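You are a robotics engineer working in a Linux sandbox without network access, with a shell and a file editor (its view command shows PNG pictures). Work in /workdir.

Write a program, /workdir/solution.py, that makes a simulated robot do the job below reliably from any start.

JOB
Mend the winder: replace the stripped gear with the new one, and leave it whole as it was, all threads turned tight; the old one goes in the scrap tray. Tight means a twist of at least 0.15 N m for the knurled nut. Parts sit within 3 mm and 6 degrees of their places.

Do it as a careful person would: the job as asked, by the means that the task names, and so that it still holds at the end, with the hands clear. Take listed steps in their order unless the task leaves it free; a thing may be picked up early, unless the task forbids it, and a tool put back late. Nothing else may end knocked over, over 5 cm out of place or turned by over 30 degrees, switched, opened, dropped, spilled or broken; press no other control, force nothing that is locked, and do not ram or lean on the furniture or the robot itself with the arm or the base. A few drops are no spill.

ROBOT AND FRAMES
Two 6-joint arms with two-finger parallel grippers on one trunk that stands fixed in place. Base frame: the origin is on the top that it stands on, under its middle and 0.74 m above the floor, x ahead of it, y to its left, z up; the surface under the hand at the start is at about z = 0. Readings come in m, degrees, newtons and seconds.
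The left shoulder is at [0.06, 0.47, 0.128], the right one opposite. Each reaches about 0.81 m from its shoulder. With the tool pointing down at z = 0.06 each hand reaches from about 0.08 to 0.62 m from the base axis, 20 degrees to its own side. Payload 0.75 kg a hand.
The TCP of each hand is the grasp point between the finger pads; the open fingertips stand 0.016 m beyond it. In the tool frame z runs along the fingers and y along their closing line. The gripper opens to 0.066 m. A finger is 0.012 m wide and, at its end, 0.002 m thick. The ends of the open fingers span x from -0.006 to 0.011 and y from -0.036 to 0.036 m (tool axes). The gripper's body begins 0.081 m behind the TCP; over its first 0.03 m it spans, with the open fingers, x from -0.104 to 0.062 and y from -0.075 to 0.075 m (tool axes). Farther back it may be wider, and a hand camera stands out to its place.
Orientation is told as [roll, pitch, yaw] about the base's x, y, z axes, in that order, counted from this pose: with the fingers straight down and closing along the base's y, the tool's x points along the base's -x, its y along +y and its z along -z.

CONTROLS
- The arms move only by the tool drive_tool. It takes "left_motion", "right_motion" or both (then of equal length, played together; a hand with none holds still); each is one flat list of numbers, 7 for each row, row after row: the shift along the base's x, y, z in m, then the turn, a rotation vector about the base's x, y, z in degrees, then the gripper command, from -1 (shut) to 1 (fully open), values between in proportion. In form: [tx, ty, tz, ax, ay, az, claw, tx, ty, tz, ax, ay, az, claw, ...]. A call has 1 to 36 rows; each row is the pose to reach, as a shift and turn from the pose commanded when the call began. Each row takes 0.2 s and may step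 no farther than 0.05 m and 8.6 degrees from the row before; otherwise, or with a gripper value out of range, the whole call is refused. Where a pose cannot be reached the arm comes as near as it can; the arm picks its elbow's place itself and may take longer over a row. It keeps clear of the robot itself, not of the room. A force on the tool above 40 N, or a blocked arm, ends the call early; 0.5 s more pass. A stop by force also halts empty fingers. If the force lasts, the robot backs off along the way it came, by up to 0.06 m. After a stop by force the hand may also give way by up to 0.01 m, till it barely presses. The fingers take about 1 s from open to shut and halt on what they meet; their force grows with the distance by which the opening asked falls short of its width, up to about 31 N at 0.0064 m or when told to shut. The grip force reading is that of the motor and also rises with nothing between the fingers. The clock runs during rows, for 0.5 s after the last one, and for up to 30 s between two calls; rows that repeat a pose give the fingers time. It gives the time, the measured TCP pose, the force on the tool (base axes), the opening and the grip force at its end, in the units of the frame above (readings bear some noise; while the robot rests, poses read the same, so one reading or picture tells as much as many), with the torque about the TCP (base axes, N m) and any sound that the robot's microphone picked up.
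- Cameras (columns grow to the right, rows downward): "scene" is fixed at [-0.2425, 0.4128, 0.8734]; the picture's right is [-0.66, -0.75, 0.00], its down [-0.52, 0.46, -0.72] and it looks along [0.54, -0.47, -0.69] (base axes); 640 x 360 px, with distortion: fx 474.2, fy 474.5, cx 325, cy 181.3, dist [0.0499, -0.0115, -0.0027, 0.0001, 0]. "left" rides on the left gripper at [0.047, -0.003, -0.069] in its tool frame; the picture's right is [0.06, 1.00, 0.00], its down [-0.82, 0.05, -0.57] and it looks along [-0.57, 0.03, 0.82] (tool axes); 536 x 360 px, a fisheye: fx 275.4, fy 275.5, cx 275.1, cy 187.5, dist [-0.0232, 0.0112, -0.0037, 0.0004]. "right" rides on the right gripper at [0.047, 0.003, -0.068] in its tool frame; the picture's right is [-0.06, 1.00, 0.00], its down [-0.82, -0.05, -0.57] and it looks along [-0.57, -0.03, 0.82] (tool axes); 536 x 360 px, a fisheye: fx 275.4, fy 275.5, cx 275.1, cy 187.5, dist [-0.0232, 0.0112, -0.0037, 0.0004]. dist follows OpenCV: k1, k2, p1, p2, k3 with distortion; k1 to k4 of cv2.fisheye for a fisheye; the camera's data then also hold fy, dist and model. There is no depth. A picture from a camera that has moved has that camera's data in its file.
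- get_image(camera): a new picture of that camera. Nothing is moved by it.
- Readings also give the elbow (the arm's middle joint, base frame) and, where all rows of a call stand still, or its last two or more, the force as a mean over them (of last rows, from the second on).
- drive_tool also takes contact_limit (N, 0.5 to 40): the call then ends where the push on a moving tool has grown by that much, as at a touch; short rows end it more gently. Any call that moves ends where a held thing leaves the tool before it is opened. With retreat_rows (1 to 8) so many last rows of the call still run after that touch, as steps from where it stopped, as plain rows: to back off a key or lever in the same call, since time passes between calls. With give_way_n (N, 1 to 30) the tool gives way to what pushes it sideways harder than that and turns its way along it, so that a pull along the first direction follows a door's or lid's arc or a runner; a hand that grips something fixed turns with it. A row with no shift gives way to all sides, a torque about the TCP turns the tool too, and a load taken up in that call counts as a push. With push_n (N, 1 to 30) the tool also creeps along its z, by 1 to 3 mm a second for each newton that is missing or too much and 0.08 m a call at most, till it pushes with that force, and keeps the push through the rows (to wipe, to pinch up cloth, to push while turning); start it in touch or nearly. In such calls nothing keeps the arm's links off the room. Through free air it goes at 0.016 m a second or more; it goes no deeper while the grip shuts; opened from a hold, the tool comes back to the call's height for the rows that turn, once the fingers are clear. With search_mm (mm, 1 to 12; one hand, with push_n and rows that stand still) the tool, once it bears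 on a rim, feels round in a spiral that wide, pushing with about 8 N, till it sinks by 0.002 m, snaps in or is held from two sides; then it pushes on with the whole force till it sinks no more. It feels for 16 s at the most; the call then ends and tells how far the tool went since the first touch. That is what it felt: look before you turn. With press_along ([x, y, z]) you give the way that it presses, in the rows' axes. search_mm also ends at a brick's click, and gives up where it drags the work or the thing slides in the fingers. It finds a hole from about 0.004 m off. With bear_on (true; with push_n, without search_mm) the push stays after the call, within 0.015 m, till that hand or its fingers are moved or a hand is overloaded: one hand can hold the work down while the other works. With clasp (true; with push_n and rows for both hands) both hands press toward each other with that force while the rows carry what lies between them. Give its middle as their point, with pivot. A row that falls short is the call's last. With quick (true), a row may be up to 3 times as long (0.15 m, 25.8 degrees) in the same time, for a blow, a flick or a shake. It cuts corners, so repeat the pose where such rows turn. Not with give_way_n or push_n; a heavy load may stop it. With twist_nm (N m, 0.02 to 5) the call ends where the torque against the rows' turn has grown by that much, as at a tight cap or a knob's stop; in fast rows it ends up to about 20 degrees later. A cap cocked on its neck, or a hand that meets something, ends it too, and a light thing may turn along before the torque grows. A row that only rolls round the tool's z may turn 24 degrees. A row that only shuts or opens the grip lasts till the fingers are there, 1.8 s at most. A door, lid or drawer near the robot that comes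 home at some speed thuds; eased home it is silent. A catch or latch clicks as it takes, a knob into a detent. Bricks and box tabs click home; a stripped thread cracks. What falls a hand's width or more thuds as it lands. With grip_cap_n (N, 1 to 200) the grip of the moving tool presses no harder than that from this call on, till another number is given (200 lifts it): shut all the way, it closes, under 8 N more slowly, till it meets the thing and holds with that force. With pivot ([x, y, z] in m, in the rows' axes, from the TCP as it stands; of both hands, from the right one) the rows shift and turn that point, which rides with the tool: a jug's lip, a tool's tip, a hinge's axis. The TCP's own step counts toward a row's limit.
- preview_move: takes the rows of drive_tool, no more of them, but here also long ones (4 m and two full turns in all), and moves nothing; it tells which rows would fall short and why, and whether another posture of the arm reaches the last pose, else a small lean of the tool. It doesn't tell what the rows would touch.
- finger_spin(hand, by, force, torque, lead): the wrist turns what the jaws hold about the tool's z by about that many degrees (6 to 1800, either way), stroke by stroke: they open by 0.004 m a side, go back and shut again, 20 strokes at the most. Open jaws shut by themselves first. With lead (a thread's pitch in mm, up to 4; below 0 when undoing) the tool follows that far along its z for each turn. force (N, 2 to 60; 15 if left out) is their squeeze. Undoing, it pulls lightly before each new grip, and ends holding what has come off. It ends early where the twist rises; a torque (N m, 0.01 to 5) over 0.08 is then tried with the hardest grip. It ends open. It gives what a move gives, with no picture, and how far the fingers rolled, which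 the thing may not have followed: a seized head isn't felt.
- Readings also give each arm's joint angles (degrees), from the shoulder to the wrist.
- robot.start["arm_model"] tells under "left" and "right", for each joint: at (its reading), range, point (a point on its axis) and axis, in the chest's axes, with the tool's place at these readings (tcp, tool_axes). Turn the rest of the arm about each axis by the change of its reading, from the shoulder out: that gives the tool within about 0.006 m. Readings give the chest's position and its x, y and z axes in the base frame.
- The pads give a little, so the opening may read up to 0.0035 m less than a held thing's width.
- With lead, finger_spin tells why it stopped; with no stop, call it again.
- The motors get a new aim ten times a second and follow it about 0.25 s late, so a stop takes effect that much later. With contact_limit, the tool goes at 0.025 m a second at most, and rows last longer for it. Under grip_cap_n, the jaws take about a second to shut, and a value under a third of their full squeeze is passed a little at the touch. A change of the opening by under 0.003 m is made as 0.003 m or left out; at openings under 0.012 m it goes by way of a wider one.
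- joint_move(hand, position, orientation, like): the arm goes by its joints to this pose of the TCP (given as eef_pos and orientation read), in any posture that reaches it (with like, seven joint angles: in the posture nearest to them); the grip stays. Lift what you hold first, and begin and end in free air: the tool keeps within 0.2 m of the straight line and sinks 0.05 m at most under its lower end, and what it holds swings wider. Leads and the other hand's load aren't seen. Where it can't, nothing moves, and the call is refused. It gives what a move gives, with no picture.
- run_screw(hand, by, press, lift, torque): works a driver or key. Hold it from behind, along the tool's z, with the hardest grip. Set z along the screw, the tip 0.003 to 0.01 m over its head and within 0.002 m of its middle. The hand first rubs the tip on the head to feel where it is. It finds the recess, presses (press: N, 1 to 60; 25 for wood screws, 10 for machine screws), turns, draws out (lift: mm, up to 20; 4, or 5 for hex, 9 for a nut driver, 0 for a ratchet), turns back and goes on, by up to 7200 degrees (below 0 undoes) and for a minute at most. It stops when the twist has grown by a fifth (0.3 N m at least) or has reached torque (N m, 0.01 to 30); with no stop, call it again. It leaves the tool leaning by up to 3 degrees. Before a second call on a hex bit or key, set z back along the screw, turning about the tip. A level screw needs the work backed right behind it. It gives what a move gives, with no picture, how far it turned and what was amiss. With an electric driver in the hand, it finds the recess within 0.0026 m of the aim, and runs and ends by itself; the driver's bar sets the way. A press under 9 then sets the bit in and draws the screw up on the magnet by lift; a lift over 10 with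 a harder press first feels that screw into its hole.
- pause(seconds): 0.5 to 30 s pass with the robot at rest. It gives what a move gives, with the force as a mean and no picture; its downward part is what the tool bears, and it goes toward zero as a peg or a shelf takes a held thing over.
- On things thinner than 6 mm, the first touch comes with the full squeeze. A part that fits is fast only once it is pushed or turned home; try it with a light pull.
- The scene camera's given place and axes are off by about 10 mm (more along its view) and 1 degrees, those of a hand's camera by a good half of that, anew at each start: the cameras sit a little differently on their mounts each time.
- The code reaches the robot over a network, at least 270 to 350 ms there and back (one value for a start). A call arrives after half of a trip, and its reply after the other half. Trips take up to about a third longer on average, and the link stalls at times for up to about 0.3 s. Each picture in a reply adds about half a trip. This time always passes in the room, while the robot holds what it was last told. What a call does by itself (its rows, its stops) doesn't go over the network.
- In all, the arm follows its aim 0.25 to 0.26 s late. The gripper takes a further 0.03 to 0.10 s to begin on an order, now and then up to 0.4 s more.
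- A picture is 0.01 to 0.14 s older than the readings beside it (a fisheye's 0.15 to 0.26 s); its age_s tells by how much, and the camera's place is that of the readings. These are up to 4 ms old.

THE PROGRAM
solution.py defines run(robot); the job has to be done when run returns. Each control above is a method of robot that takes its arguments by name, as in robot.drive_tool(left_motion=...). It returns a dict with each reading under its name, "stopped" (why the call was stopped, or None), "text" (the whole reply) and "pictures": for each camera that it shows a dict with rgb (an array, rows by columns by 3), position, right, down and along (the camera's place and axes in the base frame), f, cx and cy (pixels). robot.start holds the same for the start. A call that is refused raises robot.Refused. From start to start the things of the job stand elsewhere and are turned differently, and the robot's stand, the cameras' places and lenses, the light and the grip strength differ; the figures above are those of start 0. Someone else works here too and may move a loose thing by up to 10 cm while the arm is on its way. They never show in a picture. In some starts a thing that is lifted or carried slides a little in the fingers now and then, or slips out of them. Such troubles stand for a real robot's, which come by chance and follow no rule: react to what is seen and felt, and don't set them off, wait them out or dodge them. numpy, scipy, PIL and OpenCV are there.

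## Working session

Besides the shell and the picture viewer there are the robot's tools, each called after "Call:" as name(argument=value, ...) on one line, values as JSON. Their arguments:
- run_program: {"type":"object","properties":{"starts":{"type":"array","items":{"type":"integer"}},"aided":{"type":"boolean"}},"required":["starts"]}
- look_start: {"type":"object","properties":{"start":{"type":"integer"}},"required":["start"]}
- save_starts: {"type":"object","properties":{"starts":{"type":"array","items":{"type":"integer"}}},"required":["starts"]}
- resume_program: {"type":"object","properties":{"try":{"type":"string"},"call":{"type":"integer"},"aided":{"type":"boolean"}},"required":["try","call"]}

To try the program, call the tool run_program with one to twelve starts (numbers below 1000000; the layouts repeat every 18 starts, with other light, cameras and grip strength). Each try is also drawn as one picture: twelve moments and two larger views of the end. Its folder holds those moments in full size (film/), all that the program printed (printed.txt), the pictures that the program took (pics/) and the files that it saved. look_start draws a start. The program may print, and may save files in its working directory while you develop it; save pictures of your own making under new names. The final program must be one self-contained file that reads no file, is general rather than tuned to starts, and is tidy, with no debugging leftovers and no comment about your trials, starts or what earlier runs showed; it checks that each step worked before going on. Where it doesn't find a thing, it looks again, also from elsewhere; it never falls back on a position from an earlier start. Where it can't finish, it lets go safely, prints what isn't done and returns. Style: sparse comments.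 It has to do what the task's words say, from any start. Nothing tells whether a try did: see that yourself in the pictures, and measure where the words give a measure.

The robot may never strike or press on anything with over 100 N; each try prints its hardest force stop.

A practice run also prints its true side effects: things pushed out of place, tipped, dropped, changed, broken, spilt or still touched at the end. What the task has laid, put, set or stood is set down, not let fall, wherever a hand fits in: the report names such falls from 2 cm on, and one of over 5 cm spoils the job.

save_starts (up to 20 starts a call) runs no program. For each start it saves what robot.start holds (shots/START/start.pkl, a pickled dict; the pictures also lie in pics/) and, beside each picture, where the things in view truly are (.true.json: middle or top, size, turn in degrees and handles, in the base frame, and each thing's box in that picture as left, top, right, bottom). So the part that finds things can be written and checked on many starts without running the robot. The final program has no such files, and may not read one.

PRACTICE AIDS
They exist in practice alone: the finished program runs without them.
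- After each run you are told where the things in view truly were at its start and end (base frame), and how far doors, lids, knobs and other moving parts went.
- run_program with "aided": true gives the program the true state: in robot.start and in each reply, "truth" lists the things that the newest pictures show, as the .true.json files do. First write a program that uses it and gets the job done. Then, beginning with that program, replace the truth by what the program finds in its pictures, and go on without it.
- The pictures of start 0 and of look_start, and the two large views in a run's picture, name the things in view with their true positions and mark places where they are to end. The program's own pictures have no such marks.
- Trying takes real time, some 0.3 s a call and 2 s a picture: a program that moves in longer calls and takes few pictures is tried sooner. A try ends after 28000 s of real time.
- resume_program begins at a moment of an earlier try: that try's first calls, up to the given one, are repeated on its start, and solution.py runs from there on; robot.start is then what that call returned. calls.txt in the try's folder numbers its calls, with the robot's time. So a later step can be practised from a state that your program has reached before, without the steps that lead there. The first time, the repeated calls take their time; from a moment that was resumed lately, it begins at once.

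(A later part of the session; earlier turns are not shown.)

```bash
cd /workdir && sed -n 1430,1917p solution.py
```

```text
        return best


# ---------------------------------------------------------------- the work

LOOKOUTS = [(0.18, 0.12, 0), (0.36, 0.28, 0), (0.20, 0.36, 0), (0.26, 0.20, -130), (0.30, 0.12, -60), (0.40, 0.42, 0)]
FEELERS = np.array([(0, 0), (0, 0), (1, 0), (0, 1), (-1, 0), (0, -1), (1, 1), (-1, -1), (-1, 1), (1, -1)]) * MM
STROKES = 7
TWISTS = 0.24, 0.20, 0.19, 0.18


class Job(Planner):
    def use(self, arm):
        for other in self.busy - {arm}:
            self.withdraw(other)
        self.busy.add(arm)

    def withdraw(self, arm):
        self.travel(arm, arm.rest, OPEN)
        self.busy.discard(arm)

    def travel(self, arm, goal, opening=None):
        """Over to a pose, no higher than it takes to clear what lies on the way."""
        part, points = self.held(arm), hand_cloud(max(arm.gap, opening or 0))
        if part:
            points, opening = np.vstack([points, apply(part.T, part.cloud)]), None
        pace = 0.025 if part else 0.035
        way = arm.between(arm.hand, goal, pace)
        levels = self.levels(way, points, self.skyline(arm, MARGIN if part else MARGIN + 5 * MM))
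        climb, descend = levels[[0, -1]] > np.array([way[0][2, 3], goal[2, 3]]) + 2 * MM
        way = [arm.within_reach(raised(T, z - T[2, 3])) for T, z in zip(way, levels)]
        if descend:
            way.append(arm.within_reach(goal))
        if climb and (opening or 0) > arm.gap + 3 * MM:
            arm.move(way[0])
            climb = False
        arm.move(*way[0 if climb else 1:], pace=1.2 * pace, opening=opening)

    def lower(self, arm, goal, enough, push=8.0, steps=5, step=3 * MM):
        """Down to the goal and on, till the hand is at the height that is enough (True), bears on something or snaps it home."""
        arm.snapped = False
        for k in range(steps):
            target = raised(goal, -step * k)
            arm.glide(target, pace=5 * MM, free=False)
            if arm.hand[2, 3] < enough:
                return True
            if arm.snapped or arm.borne > push and arm.hand[2, 3] > target[2, 3] + 1.5 * MM:
                break
        return False

    def over(self, part, H):
        """The hand's pose, drawn back square to its jaws till the fingertips are well above the part."""
        back = unit(UP - H[:3, 1] * H[2, 1])
        height = self.cloud(part)[:, 2].max() + 18 * MM - apply(H, hand_cloud(0)[:4])[:, 2].min()
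        return shifted(H, back * height / back[2])

    # ------------------------------------------------------------ finding

    def lookout(self, arm, x, y, yaw):
        side = np.sign(arm.shoulder[1])
        return hand_pose((x, side * y, 0.3), side * yaw * DEG)

    def survey(self, arm, things, views):
        """Look over one side of the table: the camera's place, the winder, that side's things and its bare room."""
        self.use(arm)
        things = [self.winder, *things]
        for n, spot in enumerate(LOOKOUTS):
            if n >= views and not things:
                return
            self.travel(arm, self.lookout(arm, *spot), OPEN)
            with suppress(Setback):
                view = self.picture(arm)
                if self.winder not in things:
                    self.look(arm, view)
                for part in list(things):
                    if (part is self.winder or self.winder not in things) and self.search(arm, view, part, 0.3):
                        things.remove(part)
                if self.winder not in things:
                    self.table.note(view, arm.hand @ arm.mount, self.scene())
        if self.winder in things:
            raise Trouble(f"the {arm.side} hand's camera did not find the winder")

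    def seek_from(self, arm, H, part, span):
        self.use(arm)
        with suppress(Setback):
            self.travel(arm, raised(H, self.levels([H], hand_cloud(OPEN), self.skyline(arm))[0] - H[2, 3]), OPEN)
        view = self.picture(arm)
        if self.winder not in self.look(arm, view) and part is not self.winder:
            self.search(arm, view, self.winder, 0.12)
        return self.search(arm, view, part, span)

    def view_of(self, arms, part, height, yaw):
        """An arm and its hand's pose for a look down on the place where a part is or was."""
        p = self.cloud(part).mean(0) * LEVEL
        p = unit(p) * max(norm(p), 0.15) + UP * height
        poses = {arm: hand_pose(p, arm.bearing(p) + yaw * DEG) @ flat(0.015) for arm in arms}
        arm = max(arms, key=lambda a: min(a.spare_reach(poses[a]), 0.02) + 0.03 * (a in self.busy))
        return arm, arm.within_reach(poses[arm], 0.02)

    def find(self, part):
        """Seek a lost part from over its last place first, then from all the lookouts; a fallen one again from close by."""
        arms = [arm for arm in self.arms if self.held(arm)] or sorted(self.arms, key=lambda arm: arm not in self.busy)
        views = [(*self.view_of(arms, part, 0.22, yaw), 0.2) for yaw in (0, 110, -110) if part.T is not None]
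        for arm, H, span in views + [(arm, self.lookout(arm, *spot), 0.45) for arm in arms for spot in LOOKOUTS]:
            if self.seek_from(arm, H, part, span):
                height = self.cloud(part)[:, 2].max() + 0.05 + 0.4 * np.ptp(part.cloud[:, 0])
                if not part.fallen or any(self.seek_from(*self.view_of(arms, part, height, yaw), part, 0.03) for yaw in (50, -70)):
                    return
                self.lose(part)
        raise Trouble(f"the {part.name} is nowhere to be seen")

    # ------------------------------------------------------------ picking up

    def descend(self, arm, part, G):
        """Down round a part; gives by how much the fingertips stayed short, on something beside a fallen one."""
        above = arm.within_reach(nudged(G, 0.75 * gap_between(self.over(part, G), G)))
        try:
            arm.move(above, G, pace=0.01, **({"contact_limit": 20} if part.fallen else {}))
        except Setback:
            if not (part.fallen and is_near(arm.hand, G, 10 * MM, 6 * DEG)):
                raise
            return arm.hand[2, 3] - G[2, 3] + 2 * MM
        return 0

    def approach(self, part, goal=None):
        """Bring an open hand round a part, wherever it is now."""
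        for _ in range(5):
            arm, grip, hand, direct = self.choose_grip(part, goal)
            self.use(arm)

            def target():
                return arm.leaning(self.where(part) @ hand)

            planned = target()
            self.failed_grips.append(planned)
            self.travel(arm, self.over(part, planned), grip.opening)
            self.check(arm, part)
            if is_near(target(), planned, 15 * MM, 15 * DEG):
                planned = target()
                short = self.descend(arm, part, planned)
                self.check(arm, part)
                if is_near(target(), planned, 7 * MM, 10 * DEG):
                    arm.align(raised(target(), short), PAD, close=1.5 * MM, free=not part.fallen)
                    return arm, grip, direct
                arm.move(arm.within_reach(self.over(part, arm.hand)), pace=0.02)
        raise Setback(f"the hand did not get round the {part.name}")

    def grasp(self, part, goal=None):
        arm, grip, direct = self.approach(part, goal)
        if self.screwed_on(part):
            self.undo(arm, part)
        else:
            arm.jaws(0)
        if abs(arm.gap - grip.width) > 2 * MM + 0.05 * grip.width:
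            self.lose(part)
            raise Setback(f"the fingers missed the {part.name}")
        self.failed_grips.clear()
        return arm, grip, direct

    def take(self, part, goal):
        """Pick a part up; gives the arm and whether it holds the part fit for its goal."""
        arm, grip, direct = self.grasp(part, goal)
        mounted = part.parent is self.winder
        if mounted and part is self.old:
            self.new.home = flat(*part.home[:3, 3], yaw_of(part.T))
        self.jolt()
        T = inv(arm.hand) @ self.where(part)
        part.place(arm, shifted(T, [0, -(T @ grip.T)[1, 3], 0]), HELD)
        part.seated, part.fallen = False, grip is part.handle
        self.see(arm, part)
        self.lift(arm, part, mounted)
        return arm, direct

    def lift(self, arm, part, mounted):
        """Raise a gripped part, clear of its shafts if it is on the winder; give it up if it holds fast."""
        start, top = arm.hand, part.mouths[0] if mounted else -np.inf
        for _ in range(4):
            arm.rise(max(top + 8 * MM - self.where(part)[2, 3], 15 * MM), pace=0.008)
            if arm.borne < -7:
                break
            self.check(arm, part, mounted)
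            if self.where(part)[2, 3] > top + 3 * MM:
                return
        arm.glide(start, free=False)
        self.lose(part)
        raise Setback(f"the {part.name} holds fast")

    def shift(self, part, goal, put):
        arm, direct = self.take(part, goal)
        (put if direct else self.park)(arm, part)

    # ------------------------------------------------------------ setting down

    def let_go(self, arm, part):
        arm.jaws(arm.gap + 18 * MM)
        arm.move(arm.within_reach(self.over(part, arm.hand)), pace=0.02)

    def set_down(self, arm, part, spot):
        self.travel(arm, raised(spot @ inv(part.T), MARGIN))
        self.see(arm, part)
        G = spot @ inv(part.T)
        self.lower(arm, raised(G, -1 * MM), G[2, 3] - 15 * MM, 7, 7)
        arm.relax()
        part.place(None, shifted(spot, (self.where(part) - spot)[:3, 3] * LEVEL), LAID)
        self.let_go(arm, part)
        if part.fallen:
            self.lose(part)
        else:
            self.see(arm, part)

    def park(self, arm, part):
        keep = self.cover.parent is self.winder and not self.new.seated
        room = self.choose_spot(self.right, self.cover, self.cover.grip.hand())[1] if keep else None
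        if room is not None:
            self.cover_room = [apply(room, self.cover.cloud)]
        spot = self.choose_spot(arm, part, inv(part.T), self.cover_room * keep)[1]
        if spot is None:
            raise Trouble(f"there is no room to lay the {part.name}")
        self.set_down(arm, part, spot)

    def tray_floor(self):
        return flat(*apply(self.scrap.T, UP * 4 * MM))

    def discard(self, arm, part):
        def spot():
            yaw = self.choose_seat(arm, part, self.tray_floor(), inv(part.T))[1]
            if yaw is None:
                raise Setback("the scrap tray is out of this hand's reach")
            return self.tray_floor() @ flat(yaw=yaw)

        self.travel(arm, raised(spot() @ inv(part.T), 55 * MM))
        self.check(arm, self.scrap)
        self.set_down(arm, part, spot())

    # ------------------------------------------------------------ fitting

    def thread_on(self, arm, part):
        """Thread a held part onto its shafts. Gives the hand's pose for each height of the part over the table."""
        def goal(height):
            return arm.leaning(self.winder.T @ part.home @ flat(*aside, height - part.home[2, 3], yaw) @ inv(part.T), 4 * MM)

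        aside = FEELERS[0]
        spread, depth = (2, 5.5 * MM) if part is self.cover else (1.2, 3 * MM)
        for hover in (80 if part.cog else 14, 14, 14, 14):
            yaw = self.choose_seat(arm, part, self.winder.T @ part.home, inv(part.T))[1]
            if yaw is None:
                raise Setback("the winder is out of this hand's reach")
            self.travel(arm, goal(part.mouths[0] + hover * MM))
            self.check(arm, part, mounted=True)
            if is_near(goal(part.mouths[0] + 14 * MM), arm.hand, 20 * MM, 15 * DEG):
                break
        for mouth in part.mouths:
            for attempt, aside in enumerate(aside + spread * FEELERS):
                if part.cog and mouth == part.mouths[-1] and attempt > 1:
                    yaw += 4 * DEG
                free = mouth in (part.mouths[:-1] if part.cog else part.mouths[:1])
                arm.glide(goal(mouth + 3.5 * MM), part.T[:3, 3], free=free and not attempt)
                for _ in range(3):
                    self.check(arm, part, mounted=True)
                    if arm.align(goal(mouth + 3.5 * MM), part.T[:3, 3], 1 * MM, free) < 2.5 * MM:
                        break
                if self.lower(arm, goal(mouth - depth - 2 * MM), goal(mouth - depth + min(attempt, 5) / 4 * MM)[2, 3]):
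                    break
                self.jolt()
            else:
                self.winder.lost = self.blinded(arm)
                raise Setback(f"the {part.name} does not go on")
        return goal

    def put_on(self, arm, part):
        goal, pressed = self.thread_on(arm, part), part in (self.cone, self.crank)
        seat = part.home[2, 3] + 6 * MM * (part in self.nuts)
        self.lower(arm, goal(seat - 1 * MM), goal(seat - 6 * MM)[2, 3], *((26, 12, 4 * MM) if pressed else (6, 6)))
        self.jolt()
        arm.relax()
        if not arm.snapped:
            self.check(arm, part, mounted=True)
            if self.where(part)[2, 3] > seat + 4 * MM:
                raise Setback(f"the {part.name} does not go home")
        part.place(self.winder, flat(*part.home[:2, 3], seat, yaw_of(inv(self.winder.T) @ self.where(part))), MOUNTED)
        if part in self.nuts:
            return self.tighten(arm, part)
        self.let_go(arm, part)
        if pressed and not arm.snapped:
            self.press_home(arm, part)
        self.check(arm, part)
        off = gap_between(part.T, part.home)
        if off[2] > 3 * MM or tilt_of(part.T) > 4 * DEG or part.period and abs(off[5]) > 5 * DEG:
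            raise Setback(f"the {part.name} does not sit right")
        self.seat(part, yaw_of(part.T))

    def press_home(self, arm, part):
        """Press on a part's hub with the fingertips, for when the grip slid before the part snapped in."""
        self.check(arm, part)
        top = apply(self.where(part), UP * part.cloud[np.hypot(*part.cloud[:, :2].T) < 15 * MM, 2].max())
        G, back = arm.leaning(hand_pose(top + UP * 16 * MM, hand_yaw(arm.hand))), arm.hand
        arm.jaws(0.55 * part.grip.width)
        arm.glide(raised(G, 5 * MM))
        self.lower(arm, G, G[2, 3] - 7 * MM, 30, 14)
        arm.relax()
        arm.move(back, pace=0.02, opening=part.grip.opening)

    # ------------------------------------------------------------ nuts

    def screwed_on(self, part):
        return part in self.nuts and part.parent is self.winder and tilt_of(part.T) < TOPPLED

    def gauge(self, arm, nut):
        """How high a nut on its stud stands over the cover."""
        nut.place(self.winder, raised(nut.home, nut.T[2, 3] - nut.home[2, 3]), slack(0.3, 1.5, 0, 0))
        self.jolt(1 * MM, 0.5 * DEG)
        self.check(arm, nut)
        return nut.T[2, 3] - nut.home[2, 3]

    def set_round(self, arm, nut):
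        """Set the open hand round a nut on its stud, clear of the cover; gives the nut's height."""
        height = self.gauge(arm, nut)
        T = self.winder.T @ raised(nut.home, 2 * MM + 0.7 * np.clip(height, 0, 6 * MM))
        G = arm.leaning(T @ nut.grip.hand(hand_yaw(arm.hand) - yaw_of(T)))
        for close in (2.5, 3, 3.5, 4, 4):
            arm.align(G, PAD, close=1.5 * MM)
            if is_near(arm.hand, G, close * MM, 4 * DEG):
                return height
        raise Setback(f"the hand does not settle round the {nut.name}")

    def undo(self, arm, nut):
        """Unscrew a nut stroke by stroke; the fingers end shut on it."""
        for _ in range(2 * STROKES + 2):
            free = self.set_round(arm, nut) > 4 * MM and nut.strokes_out >= STROKES
            back = [] if free else [(-SWING, nut.grip.opening, 0), *[(SWING, nut.grip.opening, 0)] * 2]
            arm.roll((arm.aim[5], 0, 0), (-SWING, 0, 0), (-SWING, 0, 0), *back)
            nut.strokes_out += 1
            if free:
                return
        raise Trouble(f"the {nut.name} does not come off")

    def tighten(self, arm, nut):
        """Run a nut down by strokes of the wrist, and turn it tight by feel."""
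        nut.strokes_out, dip = min(nut.strokes_out, STROKES), 2 * MM
        while True:
            arm.roll((arm.aim[5], nut.grip.opening, 0), *[(-SWING, nut.grip.opening, 0)] * 2)
            if self.set_round(arm, nut) < 3 * MM and nut.strokes_out == STROKES:
                # Down on the cover without a turn: its thread has not caught, as it lies the wrong way up.
                nut.T, nut.fallen = nut.T @ OVERTURNED, True
                return arm.rise(0.03, free=True)
            if nut.strokes_out <= 1:
                break
            turned = arm.roll((arm.aim[5], 0, 0), (arm.aim[5], 0, dip), (SWING, 0, dip), (SWING, 0, 0), twist_nm=0.15)
            nut.strokes_out = nut.strokes_out - 1 if turned else 1
        tight, nut.spins = arm.spin(TWISTS[min(nut.spins, len(TWISTS) - 1)]), nut.spins + 1
        arm.rise(0.03, free=True)
        arm.jaws(max(arm.gap, nut.grip.opening))
        height = self.gauge(arm, nut)
        if tight and height < 3 * MM:
            self.seat(nut, 0)
        elif tight or height > 5 * MM:
            nut.strokes_out = 0
            raise Setback(f"the {nut.name} does not run down")

    # ------------------------------------------------------------ steps: each makes one attempt, or gives True when it is done

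    def look_round(self):
        self.withdraw(self.left)
        self.survey(self.right, [self.scrap], 4)
        self.survey(self.left, [self.spares, self.new], 1)
        for part in (self.scrap, self.new):
            if part.lost:
                self.find(part)
        self.own_stand, self.work_stand = self.winder.T, self.choose_stand()
        return True

    def slide(self, stand):
        """Draw the winder to a stand by the handle of its cover."""
        if norm((stand - self.winder.T)[:3, 3]) < 20 * MM:
            return True
        arm = self.grasp(self.cover)[0]
        start, way, lag = arm.hand, (stand - self.winder.T)[:3, 3], ORIGIN
        for _ in range(3):
            arm.move(shifted(start, way + lag), pace=5 * MM, free=False)
            short = way - (arm.hand - start)[:3, 3] * LEVEL
            if norm(short) < 4 * MM:
                break
            lag = lag + short * min(1, 15 * MM / norm(short))
        arm.relax()
        self.winder.T = shifted(self.winder.T, (arm.hand - start)[:3, 3] * LEVEL)
        self.jolt(5 * MM, 4 * DEG)
        self.let_go(arm, self.cover)
        self.check(arm, self.cover)

    def take_off(self, part):
        over_winder = (np.abs(apply(inv(self.winder.T), self.cloud(part))[:, :2]) < self.winder.cloud[:, :2].max(0)).all(1)
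        return not over_winder.any() or self.shift(part, None, self.park)

    def scrap_old(self):
        in_tray = (np.abs(apply(inv(self.scrap.T), self.cloud(self.old).mean(0))[:2]) < [0.055, 0.045]).all()
        if in_tray and (not self.old.fallen or tilt_of(self.old.T) > TOPPLED):
            self.old.fallen = False
            return True
        return self.shift(self.old, self.tray_floor(), self.discard)

    def refit(self, part):
        if part.seated:
            return True
        if self.screwed_on(part) and part.strokes_out:
            return self.tighten(self.approach(part)[0], part)
        return self.shift(part, self.winder.T @ part.home, self.put_on)

    def clear_hands(self):
        for arm in list(self.busy):
            self.withdraw(arm)
        return True

    def steps(self):
        def each(words, step, *parts):
            return [(f"{words} the {part.name}", partial(within_reach, step, part)) for part in parts]

        def within_reach(step, part):
            return (part not in self.nuts or self.slide(self.work_stand)) and step(part)

        return [("look over the table", self.look_round),
                *each("take off", self.take_off, self.cone, self.crank, self.cone_nut, self.crank_nut, self.cover),
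                ("lay the old gear in the scrap tray", self.scrap_old),
                *each("fit", self.refit, self.new, self.cover, self.crank_nut, self.cone_nut),
                ("leave the winder where it stood", lambda: self.slide(self.own_stand)),
                *each("fit", self.refit, self.crank, self.cone),
                ("clear the hands", self.clear_hands)]

    def free_hands(self):
        """After a setback: back off, and lay aside what is still held."""
        self.jolt(5 * MM, 2 * DEG)
        for arm in list(self.busy):
            part = self.held(arm)
            arm.relax()
            if part and arm.gap < 5 * MM:
                self.lose(part)
            if not self.held(arm):
                arm.jaws(arm.gap + 18 * MM * (arm.opening == 0))
            arm.rise(25 * MM, pace=0.01)
            if self.held(arm):
                if self.winder.lost and not self.blinded(arm):
                    self.find(self.winder)
                self.see(arm, part)
                self.park(arm, part)
        for part in self.parts:
            part.lost |= part.fallen

    def carry_out(self, step):
        upset = False
        for _ in range(12):
            try:
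                if upset:
                    self.free_hands()
                upset = False
                for part in self.parts:
                    if part.lost and part.T is not None:
                        self.find(part)
                if step():
                    return
            except Setback as why:
                print(f"Setback: {why}.")
                upset = True
        raise Trouble("the step kept going wrong")

    def give_up(self):
        with suppress(Trouble):
            self.free_hands()
        for arm in list(self.busy):
            with suppress(Trouble):
                part = self.held(arm)
                if part:
                    self.lower(arm, arm.hand, 0, steps=40, step=5 * MM)
                    arm.relax()
                    self.lose(part)
                    self.let_go(arm, part)
                self.withdraw(arm)


def run(robot):
    job = Job(robot)
    steps = job.steps()
    for k, (_, step) in enumerate(steps):
        try:
            job.carry_out(step)
        except (Trouble, ArithmeticError, LookupError, ValueError) as why:
            job.give_up()
            print(f"Stopped: {why}. Not done: " + "; ".join(name for name, _ in steps[k:]) + ".")
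            return
    print("The winder is mended.")
```

Call:
run_program(starts=[1008,1009,1010,1011,1012,1013,1014,1015,1016,1017,1018,1019], aided=false)

```text
start 1008: the program ran to its end; ended at 816 s after 358 calls; force stops 0; side effects: none; picture: runs/029_start1008/film.png
truly, at the start (base frame, m): yarn winder middle [0.251, -0.088, 0.058], turned -58.0 degrees; crank gear middle [0.222, -0.042, 0.048], turned -58.0 degrees; new gear middle [0.31, 0.138, 0.017], turned -93.0 degrees; gear cover middle [0.243, -0.076, 0.055], turned -58.0 degrees; knurled nut middle [0.223, 0.018, 0.056], turned -58.0 degrees; knurled nut middle [0.264, -0.171, 0.056], turned -58.0 degrees; winder crank middle [0.21, -0.022, 0.089], turned -58.0 degrees; winding cone middle [0.273, -0.123, 0.103], turned -58.0 degrees; scrap tray inside top [0.279, -0.348, 0.004], turned -71.0 degrees; scrap tray middle [0.279, -0.348, 0.018], turned -71.0 degrees; yellow plug lead middle [0.354, -0.567, 0.002]; yellow plug middle [0.494, -0.553, 0.006], turned -130.0 degrees; yellow plug middle [0.222, -0.553, 0.006], turned -130.0 degrees; white plug lead middle [0.354, -0.615, 0.002]; yellow plug middle [0.222, -0.581, 0.006], turned 109.0 degrees; white plug middle [0.494, -0.601, 0.006], turned 129.0 degrees
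truly, at the end (base frame, m): yarn winder middle [0.25, -0.087, 0.058], turned -59.0 degrees; crank gear middle [0.222, -0.04, 0.048], turned -59.0 degrees; spindle gear middle [0.272, -0.122, 0.044], turned -59.0 degrees; gear cover middle [0.243, -0.073, 0.055], turned -59.0 degrees; knurled nut middle [0.223, 0.02, 0.056], turned -107.0 degrees; knurled nut middle [0.262, -0.17, 0.056], turned 138.0 degrees; winder crank middle [0.21, -0.021, 0.089], turned -59.0 degrees; winding cone middle [0.272, -0.122, 0.103], turned -72.0 degrees; stripped gear middle [0.279, -0.348, 0.017], turned -146.0 degrees; scrap tray inside top [0.28, -0.348, 0.004], turned -71.0 degrees; scrap tray middle [0.28, -0.348, 0.018], turned -71.0 degrees; yellow plug middle [0.222, -0.553, 0.006], turned -130.0 degrees; yellow plug lead middle [0.354, -0.567, 0.002]; yellow plug middle [0.222, -0.581, 0.006], turned 109.0 degrees; white plug middle [0.222, -0.601, 0.006], turned 129.0 degrees; white plug lead middle [0.354, -0.615, 0.002]
The winder is mended.

start 1009: the program ran to its end; ended at 830 s after 363 calls; force stops 0; side effects: none; picture: runs/029_start1009/film.png
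truly, at the start (base frame, m): yarn winder middle [0.241, -0.017, 0.058], turned -87.0 degrees; new gear middle [0.269, 0.234, 0.017], turned -120.0 degrees; gear cover middle [0.241, -0.002, 0.055], turned -87.0 degrees; knurled nut middle [0.269, 0.09, 0.056], turned -87.0 degrees; knurled nut middle [0.213, -0.095, 0.056], turned -87.0 degrees; winder crank middle [0.237, 0.061, 0.089], turned -87.0 degrees; winding cone middle [0.244, -0.058, 0.103], turned -87.0 degrees; scrap tray inside top [0.26, -0.335, 0.004], turned -109.0 degrees; scrap tray middle [0.26, -0.335, 0.018], turned -109.0 degrees; yellow plug lead middle [0.354, -0.517, 0.002]; yellow plug middle [0.494, -0.503, 0.006], turned -130.0 degrees; winder leaflet middle [0.589, 0.272, 0.133], turned -83.0 degrees; yellow plug middle [0.494, -0.531, 0.006], turned 109.0 degrees; yellow plug middle [0.222, -0.503, 0.006], turned -130.0 degrees; white plug lead middle [0.354, -0.565, 0.002]; teal t-shirt middle [0.619, -0.263, 0.03], its own corners (two of the hem, then the upper outer ends) [[0.627, -0.301, 0.004], [0.572, -0.288, 0.001], [0.615, -0.2, 0.001], [0.685, -0.325, 0.001]], the middle of its top edge [0.661, -0.265, 0.003], 20% lying open
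truly, at the end (base frame, m): yarn winder middle [0.237, -0.013, 0.058], turned -85.0 degrees; spindle gear middle [0.241, -0.054, 0.044], turned -85.0 degrees; gear cover middle [0.236, 0.002, 0.055], turned -85.0 degrees; knurled nut middle [0.26, 0.094, 0.056], turned 154.0 degrees; knurled nut middle [0.211, -0.093, 0.056], turned -102.0 degrees; winder crank middle [0.23, 0.064, 0.089], turned -85.0 degrees; winding cone middle [0.241, -0.054, 0.103], turned -100.0 degrees; stripped gear middle [0.257, -0.34, 0.017], turned -146.0 degrees; scrap tray inside top [0.26, -0.335, 0.004], turned -109.0 degrees; yellow plug middle [0.222, -0.503, 0.006], turned -130.0 degrees; yellow plug lead middle [0.354, -0.517, 0.002]; scrap tray middle [0.26, -0.335, 0.018], turned -109.0 degrees; yellow plug middle [0.222, -0.531, 0.006], turned 109.0 degrees; white plug middle [0.222, -0.551, 0.006], turned 129.0 degrees; white plug lead middle [0.354, -0.565, 0.002]; white plug middle [0.222, -0.579, 0.006], turned 104.0 degrees
The winder is mended.

start 1010: the program ran to its end; ended at 767 s after 344 calls; force stops 0; side effects: none; picture: runs/029_start1010/film.png
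truly, at the start (base frame, m): yarn winder middle [0.25, -0.076, 0.058], turned -61.0 degrees; crank gear middle [0.223, -0.028, 0.048], turned -61.0 degrees; new gear middle [0.269, 0.159, 0.017], turned -89.0 degrees; gear cover middle [0.243, -0.063, 0.055], turned -61.0 degrees; knurled nut middle [0.228, 0.031, 0.056], turned -61.0 degrees; knurled nut middle [0.259, -0.16, 0.056], turned -61.0 degrees; winder crank middle [0.213, -0.009, 0.089], turned -61.0 degrees; winding cone middle [0.27, -0.112, 0.103], turned -61.0 degrees; scrap tray inside top [0.277, -0.337, 0.004], turned -102.0 degrees; scrap tray middle [0.277, -0.337, 0.018], turned -102.0 degrees; yellow plug middle [0.222, -0.553, 0.006], turned -130.0 degrees; yellow plug middle [0.222, -0.581, 0.006], turned 109.0 degrees; yellow plug lead middle [0.354, -0.567, 0.002]; blue spares tray middle [0.269, 0.159, 0.007], turned -89.0 degrees; white plug middle [0.222, -0.601, 0.006], turned 129.0 degrees
truly, at the end (base frame, m): yarn winder middle [0.249, -0.076, 0.058], turned -61.0 degrees; crank gear middle [0.223, -0.028, 0.048], turned -61.0 degrees; gear cover middle [0.242, -0.063, 0.055], turned -61.0 degrees; knurled nut middle [0.227, 0.032, 0.056], turned -139.0 degrees; knurled nut middle [0.258, -0.159, 0.056], turned -44.0 degrees; winder crank middle [0.212, -0.008, 0.089], turned -61.0 degrees; winding cone middle [0.269, -0.112, 0.103], turned -75.0 degrees; stripped gear middle [0.279, -0.342, 0.017], turned -164.0 degrees; scrap tray inside top [0.277, -0.337, 0.004], turned -102.0 degrees; scrap tray middle [0.277, -0.337, 0.018], turned -102.0 degrees; yellow plug middle [0.222, -0.553, 0.006], turned -130.0 degrees; yellow plug lead middle [0.354, -0.567, 0.002]; yellow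 plug middle [0.222, -0.581, 0.006], turned 109.0 degrees; white plug middle [0.222, -0.601, 0.006], turned 129.0 degrees; white plug lead middle [0.354, -0.615, 0.002]; white plug middle [0.222, -0.629, 0.006], turned 104.0 degrees
The winder is mended.

start 1011: the program ran to its end; ended at 829 s after 361 calls; force stops 0; side effects: none; picture: runs/029_start1011/film.png
truly, at the start (base frame, m): yarn winder middle [0.333, -0.104, 0.058], turned -64.0 degrees; crank gear middle [0.309, -0.054, 0.048], turned -64.0 degrees; new gear middle [0.315, 0.205, 0.017], turned -113.0 degrees; gear cover middle [0.327, -0.09, 0.055], turned -64.0 degrees; knurled nut middle [0.318, 0.005, 0.056], turned -64.0 degrees; knurled nut middle [0.337, -0.188, 0.056], turned -64.0 degrees; winder crank middle [0.3, -0.034, 0.089], turned -64.0 degrees; winding cone middle [0.351, -0.141, 0.103], turned -64.0 degrees; scrap tray inside top [0.268, -0.376, 0.004], turned -78.0 degrees; scrap tray middle [0.268, -0.376, 0.018], turned -78.0 degrees; winder leaflet middle [0.6, 0.275, 0.133], turned -86.0 degrees; yellow plug lead middle [0.354, -0.567, 0.002]; yellow plug middle [0.222, -0.553, 0.006], turned -130.0 degrees; teal t-shirt middle [0.619, -0.312, 0.03], its own corners (two of the hem, then the upper outer ends) [[0.627, -0.351, 0.004], [0.572, -0.338, 0.001], [0.615, -0.25, 0.001], [0.685, -0.375, 0.001]], the middle of its top edge [0.661, -0.315, 0.003], 20% lying open; blue spares tray middle [0.315, 0.205, 0.007], turned -113.0 degrees; yellow plug middle [0.222, -0.581, 0.006], turned 109.0 degrees
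truly, at the end (base frame, m): yarn winder middle [0.328, -0.097, 0.058], turned -63.0 degrees; crank gear middle [0.304, -0.048, 0.048], turned -62.0 degrees; spindle gear middle [0.347, -0.133, 0.044], turned -63.0 degrees; gear cover middle [0.322, -0.082, 0.055], turned -63.0 degrees; knurled nut middle [0.31, 0.012, 0.056], turned -124.0 degrees; knurled nut middle [0.334, -0.181, 0.056], turned 115.0 degrees; winder crank middle [0.293, -0.028, 0.089], turned -63.0 degrees; winding cone middle [0.347, -0.133, 0.103], turned -33.0 degrees; stripped gear middle [0.267, -0.378, 0.017], turned -180.0 degrees; scrap tray inside top [0.268, -0.376, 0.004], turned -78.0 degrees; scrap tray middle [0.268, -0.376, 0.018], turned -78.0 degrees; yellow plug middle [0.222, -0.553, 0.006], turned -130.0 degrees; yellow plug lead middle [0.354, -0.567, 0.002]; yellow plug middle [0.222, -0.581, 0.006], turned 109.0 degrees; white plug middle [0.222, -0.601, 0.006], turned 129.0 degrees; white plug lead middle [0.354, -0.615, 0.002]
The winder is mended.

start 1012: the program ran to its end; ended at 828 s after 359 calls; force stops 0; side effects: none; picture: runs/029_start1012/film.png
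truly, at the start (base frame, m): yarn winder middle [0.253, -0.11, 0.058], turned -121.0 degrees; crank gear middle [0.281, -0.063, 0.048], turned -121.0 degrees; new gear middle [0.268, 0.206, 0.017], turned -65.0 degrees; gear cover middle [0.26, -0.098, 0.055], turned -121.0 degrees; knurled nut middle [0.334, -0.037, 0.056], turned -121.0 degrees; knurled nut middle [0.185, -0.16, 0.056], turned -121.0 degrees; winder crank middle [0.292, -0.044, 0.089], turned -121.0 degrees; winding cone middle [0.232, -0.146, 0.103], turned -121.0 degrees; scrap tray inside top [0.291, -0.38, 0.004], turned -128.0 degrees; scrap tray middle [0.291, -0.38, 0.018], turned -128.0 degrees; yellow plug middle [0.222, -0.553, 0.006], turned -130.0 degrees; yellow plug lead middle [0.354, -0.567, 0.002]; yellow plug middle [0.222, -0.581, 0.006], turned 109.0 degrees; white plug middle [0.222, -0.601, 0.006], turned 129.0 degrees; white plug lead middle [0.354, -0.615, 0.002]; yellow plug middle [0.494, -0.553, 0.006], turned -130.0 degrees
truly, at the end (base frame, m): yarn winder middle [0.253, -0.112, 0.058], turned -121.0 degrees; crank gear middle [0.281, -0.064, 0.048], turned -121.0 degrees; spindle gear middle [0.232, -0.147, 0.044], turned -120.0 degrees; new gear middle [0.251, -0.114, 0.031], turned -87.0 degrees; gear cover middle [0.261, -0.098, 0.055], turned -121.0 degrees; knurled nut middle [0.335, -0.038, 0.056], turned -146.0 degrees; knurled nut middle [0.185, -0.161, 0.056], turned -164.0 degrees; winder crank middle [0.293, -0.045, 0.089], turned -121.0 degrees; winding cone middle [0.232, -0.147, 0.103], turned -136.0 degrees; stripped gear middle [0.292, -0.38, 0.017], turned 179.0 degrees; scrap tray inside top [0.291, -0.38, 0.004], turned -128.0 degrees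; scrap tray middle [0.291, -0.38, 0.018], turned -128.0 degrees; yellow plug middle [0.222, -0.553, 0.006], turned -130.0 degrees; yellow plug lead middle [0.354, -0.567, 0.002]; yellow plug middle [0.222, -0.581, 0.006], turned 109.0 degrees; white plug middle [0.222, -0.601, 0.006], turned 129.0 degrees
The winder is mended.

start 1013: the program ran to its end; ended at 838 s after 370 calls; force stops 0; side effects: none; picture: runs/029_start1013/film.png
truly, at the start (base frame, m): yarn winder middle [0.194, -0.085, 0.058], turned -125.0 degrees; crank gear middle [0.226, -0.04, 0.048], turned -125.0 degrees; new gear middle [0.31, 0.157, 0.017], turned -119.0 degrees; gear cover middle [0.203, -0.073, 0.055], turned -125.0 degrees; knurled nut middle [0.282, -0.018, 0.056], turned -125.0 degrees; knurled nut middle [0.123, -0.129, 0.056], turned -125.0 degrees; winder crank middle [0.239, -0.022, 0.089], turned -125.0 degrees; winding cone middle [0.17, -0.119, 0.103], turned -125.0 degrees; scrap tray inside top [0.276, -0.35, 0.004], turned -73.0 degrees; scrap tray middle [0.276, -0.35, 0.018], turned -73.0 degrees; yellow plug middle [0.222, -0.553, 0.006], turned -130.0 degrees; yellow plug lead middle [0.354, -0.567, 0.002]; yellow plug middle [0.222, -0.581, 0.006], turned 109.0 degrees; white plug middle [0.222, -0.601, 0.006], turned 129.0 degrees; yellow plug middle [0.494, -0.553, 0.006], turned -130.0 degrees; white plug lead middle [0.354, -0.615, 0.002]
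truly, at the end (base frame, m): yarn winder middle [0.195, -0.088, 0.058], turned -125.0 degrees; crank gear middle [0.226, -0.043, 0.048], turned -125.0 degrees; spindle gear middle [0.171, -0.122, 0.044], turned -124.0 degrees; new gear middle [0.193, -0.091, 0.031], turned -158.0 degrees; gear cover middle [0.204, -0.076, 0.055], turned -124.0 degrees; knurled nut middle [0.282, -0.021, 0.056], turned 115.0 degrees; knurled nut middle [0.124, -0.133, 0.056], turned 92.0 degrees; winder crank middle [0.239, -0.025, 0.089], turned -125.0 degrees; winding cone middle [0.171, -0.122, 0.103], turned -63.0 degrees; stripped gear middle [0.275, -0.35, 0.017], turned -131.0 degrees; scrap tray inside top [0.276, -0.349, 0.004], turned -73.0 degrees; scrap tray middle [0.276, -0.349, 0.018], turned -73.0 degrees; yellow plug middle [0.222, -0.553, 0.006], turned -130.0 degrees; yellow plug lead middle [0.354, -0.567, 0.002]; yellow plug middle [0.222, -0.581, 0.006], turned 109.0 degrees; white plug middle [0.222, -0.601, 0.006], turned 129.0 degrees
Setback: the crank is not where it should be.
The winder is mended.

start 1014: the program ran to its end; ended at 862 s after 383 calls; force stops 0; side effects: none; picture: runs/029_start1014/film.png
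truly, at the start (base frame, m): yarn winder middle [0.31, -0.09, 0.058], turned -90.0 degrees; crank gear middle [0.31, -0.035, 0.048], turned -90.0 degrees; new gear middle [0.264, 0.181, 0.017], turned -66.0 degrees; gear cover middle [0.31, -0.075, 0.055], turned -90.0 degrees; knurled nut middle [0.344, 0.015, 0.056], turned -90.0 degrees; knurled nut middle [0.277, -0.167, 0.056], turned -90.0 degrees; winder crank middle [0.311, -0.013, 0.089], turned -90.0 degrees; winding cone middle [0.31, -0.131, 0.103], turned -90.0 degrees; scrap tray inside top [0.28, -0.382, 0.004], turned -89.0 degrees; scrap tray middle [0.28, -0.382, 0.018], turned -89.0 degrees; yellow plug lead middle [0.354, -0.567, 0.002]; yellow plug middle [0.222, -0.553, 0.006], turned -130.0 degrees; yellow plug middle [0.222, -0.581, 0.006], turned 109.0 degrees; yellow plug middle [0.494, -0.553, 0.006], turned -130.0 degrees; white plug lead middle [0.354, -0.615, 0.002]; white plug middle [0.222, -0.601, 0.006], turned 129.0 degrees
truly, at the end (base frame, m): yarn winder middle [0.287, -0.099, 0.058], turned -89.0 degrees; crank gear middle [0.287, -0.044, 0.048], turned -89.0 degrees; spindle gear middle [0.288, -0.14, 0.044], turned -87.0 degrees; gear cover middle [0.287, -0.083, 0.055], turned -89.0 degrees; knurled nut middle [0.319, 0.006, 0.056], turned -130.0 degrees; knurled nut middle [0.255, -0.176, 0.056], turned 65.0 degrees; winder crank middle [0.287, -0.021, 0.089], turned -89.0 degrees; winding cone middle [0.288, -0.14, 0.103], turned -44.0 degrees; stripped gear middle [0.28, -0.382, 0.017], turned -164.0 degrees; scrap tray inside top [0.28, -0.382, 0.004], turned -89.0 degrees; scrap tray middle [0.28, -0.382, 0.018], turned -89.0 degrees; yellow plug middle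 [0.222, -0.553, 0.006], turned -130.0 degrees; yellow plug lead middle [0.354, -0.567, 0.002]; yellow plug middle [0.222, -0.581, 0.006], turned 109.0 degrees; white plug middle [0.222, -0.601, 0.006], turned 129.0 degrees; white plug lead middle [0.354, -0.615, 0.002]
Setback: the crank is not where it should be.
The winder is mended.

start 1015: the program ran to its end; ended at 865 s after 402 calls; force stops 0; side effects: none; picture: runs/029_start1015/film.png
truly, at the start (base frame, m): yarn winder middle [0.351, -0.093, 0.058], turned -112.0 degrees; crank gear middle [0.372, -0.043, 0.048], turned -112.0 degrees; new gear middle [0.281, 0.178, 0.017], turned -94.0 degrees; gear cover middle [0.357, -0.08, 0.055], turned -112.0 degrees; knurled nut middle [0.422, -0.009, 0.056], turned -112.0 degrees; knurled nut middle [0.291, -0.152, 0.056], turned -112.0 degrees; winder crank middle [0.381, -0.022, 0.089], turned -112.0 degrees; winding cone middle [0.336, -0.131, 0.103], turned -112.0 degrees; scrap tray inside top [0.285, -0.334, 0.004], turned -75.0 degrees; yellow plug lead middle [0.354, -0.567, 0.002]; scrap tray middle [0.285, -0.334, 0.018], turned -75.0 degrees; winder leaflet middle [0.564, 0.285, 0.133], turned -86.0 degrees; yellow plug middle [0.494, -0.553, 0.006], turned -130.0 degrees; yellow plug middle [0.494, -0.581, 0.006], turned 109.0 degrees; white plug lead middle [0.354, -0.615, 0.002]; white plug middle [0.494, -0.601, 0.006], turned 129.0 degrees
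truly, at the end (base frame, m): yarn winder middle [0.338, -0.08, 0.058], turned -105.0 degrees; crank gear middle [0.353, -0.026, 0.048], turned -106.0 degrees; gear cover middle [0.343, -0.065, 0.055], turned -105.0 degrees; knurled nut middle [0.398, 0.013, 0.056], turned -164.0 degrees; knurled nut middle [0.286, -0.145, 0.056], turned -79.0 degrees; winder crank middle [0.359, -0.005, 0.089], turned -105.0 degrees; winding cone middle [0.327, -0.119, 0.103], turned -104.0 degrees; stripped gear middle [0.285, -0.335, 0.017], turned -164.0 degrees; scrap tray inside top [0.285, -0.334, 0.004], turned -74.0 degrees; scrap tray middle [0.285, -0.334, 0.018], turned -74.0 degrees; yellow plug middle [0.222, -0.553, 0.006], turned -130.0 degrees; yellow plug lead middle [0.354, -0.567, 0.002]; yellow plug middle [0.222, -0.581, 0.006], turned 109.0 degrees; white plug middle [0.222, -0.601, 0.006], turned 129.0 degrees; white plug lead middle [0.354, -0.615, 0.002]; white plug middle [0.222, -0.629, 0.006], turned 104.0 degrees
The winder is mended.

start 1016: the program ran to its end; ended at 819 s after 362 calls; force stops 0; side effects: none; picture: runs/029_start1016/film.png
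truly, at the start (base frame, m): yarn winder middle [0.16, -0.075, 0.058], turned -76.0 degrees; new gear middle [0.243, 0.162, 0.017], turned -102.0 degrees; gear cover middle [0.156, -0.061, 0.055], turned -76.0 degrees; knurled nut middle [0.167, 0.035, 0.056], turned -76.0 degrees; knurled nut middle [0.146, -0.158, 0.056], turned -76.0 degrees; winder crank middle [0.141, 0.0, 0.089], turned -76.0 degrees; winding cone middle [0.169, -0.115, 0.103], turned -76.0 degrees; scrap tray inside top [0.243, -0.338, 0.004], turned -95.0 degrees; scrap tray middle [0.243, -0.338, 0.018], turned -95.0 degrees; yellow plug lead middle [0.304, -0.567, 0.002]; yellow plug middle [0.172, -0.553, 0.006], turned -130.0 degrees; yellow plug middle [0.172, -0.581, 0.006], turned 109.0 degrees; yellow plug middle [0.444, -0.553, 0.006], turned -130.0 degrees; winder leaflet middle [0.536, 0.202, 0.133], turned -80.0 degrees; white plug lead middle [0.304, -0.615, 0.002]; white plug middle [0.172, -0.601, 0.006], turned 129.0 degrees
truly, at the end (base frame, m): yarn winder middle [0.158, -0.077, 0.058], turned -77.0 degrees; new gear middle [0.159, -0.08, 0.031], turned -77.0 degrees; gear cover middle [0.155, -0.064, 0.055], turned -77.0 degrees; knurled nut middle [0.167, 0.033, 0.056], turned -60.0 degrees; knurled nut middle [0.144, -0.16, 0.056], turned 149.0 degrees; winder crank middle [0.141, -0.002, 0.089], turned -77.0 degrees; winding cone middle [0.168, -0.117, 0.103], turned -15.0 degrees; stripped gear middle [0.245, -0.342, 0.017], turned -147.0 degrees; scrap tray inside top [0.244, -0.337, 0.004], turned -95.0 degrees; scrap tray middle [0.244, -0.337, 0.018], turned -95.0 degrees; yellow plug lead middle [0.304, -0.567, 0.002]; yellow plug middle [0.172, -0.553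, 0.006], turned -130.0 degrees; yellow plug middle [0.444, -0.553, 0.006], turned -130.0 degrees; white plug lead middle [0.304, -0.615, 0.002]; yellow plug middle [0.172, -0.581, 0.006], turned 109.0 degrees; yellow plug middle [0.444, -0.581, 0.006], turned 109.0 degrees
The winder is mended.

start 1017: the program ran to its end; ended at 921 s after 393 calls; force stops 0; side effects: none; picture: runs/029_start1017/film.png
truly, at the start (base frame, m): yarn winder middle [0.166, 0.007, 0.058], turned -87.0 degrees; crank gear middle [0.163, 0.062, 0.048], turned -87.0 degrees; new gear middle [0.293, 0.239, 0.017], turned -102.0 degrees; gear cover middle [0.165, 0.022, 0.055], turned -87.0 degrees; knurled nut middle [0.193, 0.114, 0.056], turned -87.0 degrees; knurled nut middle [0.137, -0.072, 0.056], turned -87.0 degrees; winder crank middle [0.162, 0.084, 0.089], turned -87.0 degrees; winding cone middle [0.168, -0.034, 0.103], turned -87.0 degrees; scrap tray inside top [0.282, -0.25, 0.004], turned -112.0 degrees; scrap tray middle [0.282, -0.25, 0.018], turned -112.0 degrees; blue spares tray middle [0.293, 0.239, 0.007], turned -102.0 degrees; yellow plug middle [0.222, -0.453, 0.006], turned -130.0 degrees; yellow plug lead middle [0.354, -0.467, 0.002]; yellow plug middle [0.222, -0.481, 0.006], turned 109.0 degrees; teal t-shirt middle [0.619, -0.213, 0.03], its own corners (two of the hem, then the upper outer ends) [[0.627, -0.251, 0.004], [0.572, -0.238, 0.001], [0.615, -0.15, 0.001], [0.685, -0.275, 0.001]], the middle of its top edge [0.661, -0.215, 0.003], 20% lying open; white plug middle [0.222, -0.501, 0.006], turned 129.0 degrees
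truly, at the end (base frame, m): yarn winder middle [0.164, 0.005, 0.058], turned -85.0 degrees; crank gear middle [0.159, 0.06, 0.048], turned -85.0 degrees; spindle gear middle [0.167, -0.036, 0.044], turned -86.0 degrees; gear cover middle [0.163, 0.02, 0.055], turned -85.0 degrees; knurled nut middle [0.188, 0.112, 0.056], turned -9.0 degrees; knurled nut middle [0.137, -0.075, 0.056], turned 159.0 degrees; winder crank middle [0.157, 0.082, 0.089], turned -85.0 degrees; winding cone middle [0.167, -0.036, 0.103], turned -73.0 degrees; stripped gear middle [0.28, -0.253, 0.017], turned -129.0 degrees; scrap tray inside top [0.282, -0.25, 0.004], turned -112.0 degrees; yellow plug lead middle [0.354, -0.467, 0.002]; yellow plug middle [0.222, -0.453, 0.006], turned -130.0 degrees; yellow plug middle [0.222, -0.481, 0.006], turned 109.0 degrees; white plug lead middle [0.354, -0.515, 0.002]; white plug middle [0.222, -0.501, 0.006], turned 129.0 degrees; white plug middle [0.222, -0.529, 0.006], turned 104.0 degrees
Setback: stopped in row 6 (left hand): the held thing left the tool; the commanded pose is now the measured one.
Setback: the cone is not where it should be.
The winder is mended.

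start 1018: the program ran to its end; ended at 813 s after 365 calls; force stops 0; side effects: none; picture: runs/029_start1018/film.png
truly, at the start (base frame, m): yarn winder middle [0.223, -0.065, 0.058], turned -100.0 degrees; crank gear middle [0.232, -0.01, 0.048], turned -100.0 degrees; new gear middle [0.284, 0.201, 0.017], turned -78.0 degrees; gear cover middle [0.225, -0.05, 0.055], turned -100.0 degrees; knurled nut middle [0.273, 0.033, 0.056], turned -100.0 degrees; knurled nut middle [0.177, -0.135, 0.056], turned -100.0 degrees; winder crank middle [0.236, 0.012, 0.089], turned -100.0 degrees; winding cone middle [0.216, -0.105, 0.103], turned -100.0 degrees; scrap tray inside top [0.288, -0.386, 0.004], turned -117.0 degrees; scrap tray middle [0.288, -0.386, 0.018], turned -117.0 degrees; blue spares tray middle [0.284, 0.201, 0.007], turned -78.0 degrees; yellow plug middle [0.222, -0.553, 0.006], turned -130.0 degrees; yellow plug middle [0.222, -0.581, 0.006], turned 109.0 degrees; yellow plug lead middle [0.354, -0.567, 0.002]
truly, at the end (base frame, m): yarn winder middle [0.222, -0.066, 0.058], turned -100.0 degrees; crank gear middle [0.232, -0.012, 0.048], turned -100.0 degrees; spindle gear middle [0.215, -0.107, 0.044], turned -98.0 degrees; new gear middle [0.222, -0.069, 0.031], turned -116.0 degrees; gear cover middle [0.224, -0.052, 0.055], turned -100.0 degrees; knurled nut middle [0.273, 0.031, 0.056], turned -46.0 degrees; knurled nut middle [0.177, -0.137, 0.056], turned -114.0 degrees; winder crank middle [0.236, 0.01, 0.089], turned -100.0 degrees; winding cone middle [0.215, -0.107, 0.103], turned -83.0 degrees; stripped gear middle [0.287, -0.387, 0.017], turned -163.0 degrees; scrap tray inside top [0.288, -0.386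, 0.004], turned -117.0 degrees; scrap tray middle [0.288, -0.386, 0.018], turned -117.0 degrees; yellow plug lead middle [0.354, -0.567, 0.002]; yellow plug middle [0.222, -0.553, 0.006], turned -130.0 degrees; yellow plug middle [0.222, -0.581, 0.006], turned 109.0 degrees; white plug middle [0.222, -0.601, 0.006], turned 129.0 degrees
The winder is mended.

start 1019: the program ran to its end; ended at 1079 s after 491 calls; force stops 0; side effects: none; picture: runs/029_start1019/film.png
truly, at the start (base frame, m): yarn winder middle [0.288, -0.068, 0.058], turned -95.0 degrees; crank gear middle [0.293, -0.013, 0.048], turned -95.0 degrees; new gear middle [0.266, 0.226, 0.017], turned -99.0 degrees; gear cover middle [0.29, -0.053, 0.055], turned -95.0 degrees; knurled nut middle [0.33, 0.034, 0.056], turned -95.0 degrees; knurled nut middle [0.249, -0.142, 0.056], turned -95.0 degrees; winder crank middle [0.295, 0.01, 0.089], turned -95.0 degrees; winding cone middle [0.285, -0.108, 0.103], turned -95.0 degrees; scrap tray inside top [0.278, -0.308, 0.004], turned -95.0 degrees; yellow plug lead middle [0.354, -0.517, 0.002]; white plug lead middle [0.354, -0.565, 0.002]; yellow plug middle [0.494, -0.503, 0.006], turned -130.0 degrees; yellow plug middle [0.494, -0.531, 0.006], turned 109.0 degrees; white plug middle [0.494, -0.551, 0.006], turned 129.0 degrees; yellow plug middle [0.222, -0.503, 0.006], turned -130.0 degrees; scrap tray middle [0.278, -0.308, 0.018], turned -95.0 degrees
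truly, at the end (base frame, m): yarn winder middle [0.29, -0.07, 0.058], turned -96.0 degrees; crank gear middle [0.295, -0.015, 0.048], turned -95.0 degrees; gear cover middle [0.291, -0.056, 0.055], turned -96.0 degrees; knurled nut middle [0.334, 0.031, 0.056], turned 69.0 degrees; knurled nut middle [0.25, -0.143, 0.056], turned 92.0 degrees; winder crank middle [0.298, 0.007, 0.089], turned -96.0 degrees; winding cone middle [0.286, -0.111, 0.103], turned -116.0 degrees; stripped gear middle [0.277, -0.308, 0.017], turned -148.0 degrees; scrap tray inside top [0.278, -0.307, 0.004], turned -95.0 degrees; yellow plug middle [0.222, -0.503, 0.006], turned -130.0 degrees; yellow plug lead middle [0.354, -0.517, 0.002]; yellow plug middle [0.222, -0.531, 0.006], turned 109.0 degrees; white plug middle [0.222, -0.551, 0.006], turned 129.0 degrees; scrap tray middle [0.278, -0.307, 0.018], turned -95.0 degrees; white plug lead middle [0.354, -0.565, 0.002]; white plug middle [0.222, -0.579, 0.006], turned 104.0 degrees
Setback: stopped in row 5 (left hand): the held thing left the tool; the commanded pose is now the measured one.
Setback: stopped in row 7 (left hand): the held thing left the tool; the commanded pose is now the measured one.
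Setback: the right hand was held up on its way.
The winder is mended.
```

```bash
cd /workdir && ls runs/029_start1019 && ls runs/029_start1019/film | head -20 && head -c 1500 runs/029_start1019/calls.txt && echo && for s in 1008 1009 1010 1011 1012 1013 1014 1015 1016 1017 1018 1019; do echo "== $s"; grep -n "finger_spin" runs/029_start$s/calls.txt | cut -c1-260; done
```

```text
calls.txt
film
film.png
pics
printed.txt
solution.py
00_0s.png
01_47s.png
02_85s.png
03_116s.png
04_167s.png
05_254s.png
06_356s.png
07_491s.png
08_679s.png
09_795s.png
10_934s.png
11_1079s.png
1 2.0 s drive_tool
2 5.7 s drive_tool
3 6.1 s get_image
4 12.6 s drive_tool
5 13.0 s get_image
6 16.0 s drive_tool
7 16.4 s get_image
8 22.2 s drive_tool
9 22.5 s get_image
10 28.2 s drive_tool
11 31.7 s drive_tool
12 32.1 s get_image
13 39.9 s drive_tool
14 44.0 s drive_tool
15 44.4 s get_image
16 47.1 s drive_tool
17 47.5 s get_image
18 50.9 s drive_tool
19 51.3 s get_image
20 53.2 s drive_tool
21 53.5 s get_image
22 55.9 s drive_tool
23 56.3 s get_image
24 60.3 s drive_tool
25 60.7 s get_image
26 63.1 s drive_tool
27 64.4 s drive_tool
28 65.7 s drive_tool
29 67.8 s drive_tool
30 68.1 s get_image
31 71.4 s drive_tool
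32 71.7 s get_image
33 75.0 s drive_tool
34 75.4 s get_image
35 77.1 s drive_tool
36 77.5 s get_image
37 79.7 s drive_tool
38 80.1 s get_image
39 84.9 s drive_tool
40 85.2 s get_image
41 87.6 s drive_tool
42 89.0 s drive_tool
43 90.3 s drive_tool
44 91.6 s drive_tool
45 93.7 s drive_tool
46 94.0 s get_image
47 100.0 s drive_tool
48 102.3 s drive_tool
49 102.8 s get_image
50 105.4 s drive_tool
51 105.8 s get_image
52 106.4 s get_image
53 108.3 s drive_tool
54 116.0 s drive_tool
55 116.4 s get_image
56 124.6 s drive_tool
57 124.9 s get_image
58 133.2 s drive_tool
59 133.6 s get_image
60 141.5 s drive_tool
61 141.8 s get_image
62 149.8 s drive_tool
63 150.2 s get_image
64 158.4 s drive_tool
65 158.8 s get_image
66 166.9 s drive_tool
67 167.3 s get_image
68 172.3 s drive_tool
69 172.7 s get_image
70 174.7 s drive_tool
71 175.1 s get_image
72 182.0 s drive_tool
73 1
== 1008
262:262 615.3 s finger_spin
305:305 730.0 s finger_spin
== 1009
264:264 600.1 s finger_spin
307:307 733.2 s finger_spin
== 1010
252:252 574.4 s finger_spin
296:296 689.0 s finger_spin
== 1011
265:265 611.2 s finger_spin
309:309 739.1 s finger_spin
== 1012
265:265 617.0 s finger_spin
310:310 744.0 s finger_spin
== 1013
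253:253 596.4 s finger_spin
297:297 714.2 s finger_spin
== 1014
280:280 625.0 s finger_spin
324:324 751.8 s finger_spin
== 1015
282:282 617.2 s finger_spin
327:327 742.5 s finger_spin
== 1016
263:263 562.5 s finger_spin
308:308 728.7 s finger_spin
== 1017
272:272 641.6 s finger_spin
315:315 768.0 s finger_spin
== 1018
258:258 568.8 s finger_spin
271:271 603.4 s finger_spin
316:316 731.4 s finger_spin
== 1019
363:363 793.3 s finger_spin
374:374 826.4 s finger_spin
422:422 962.6 s finger_spin
```

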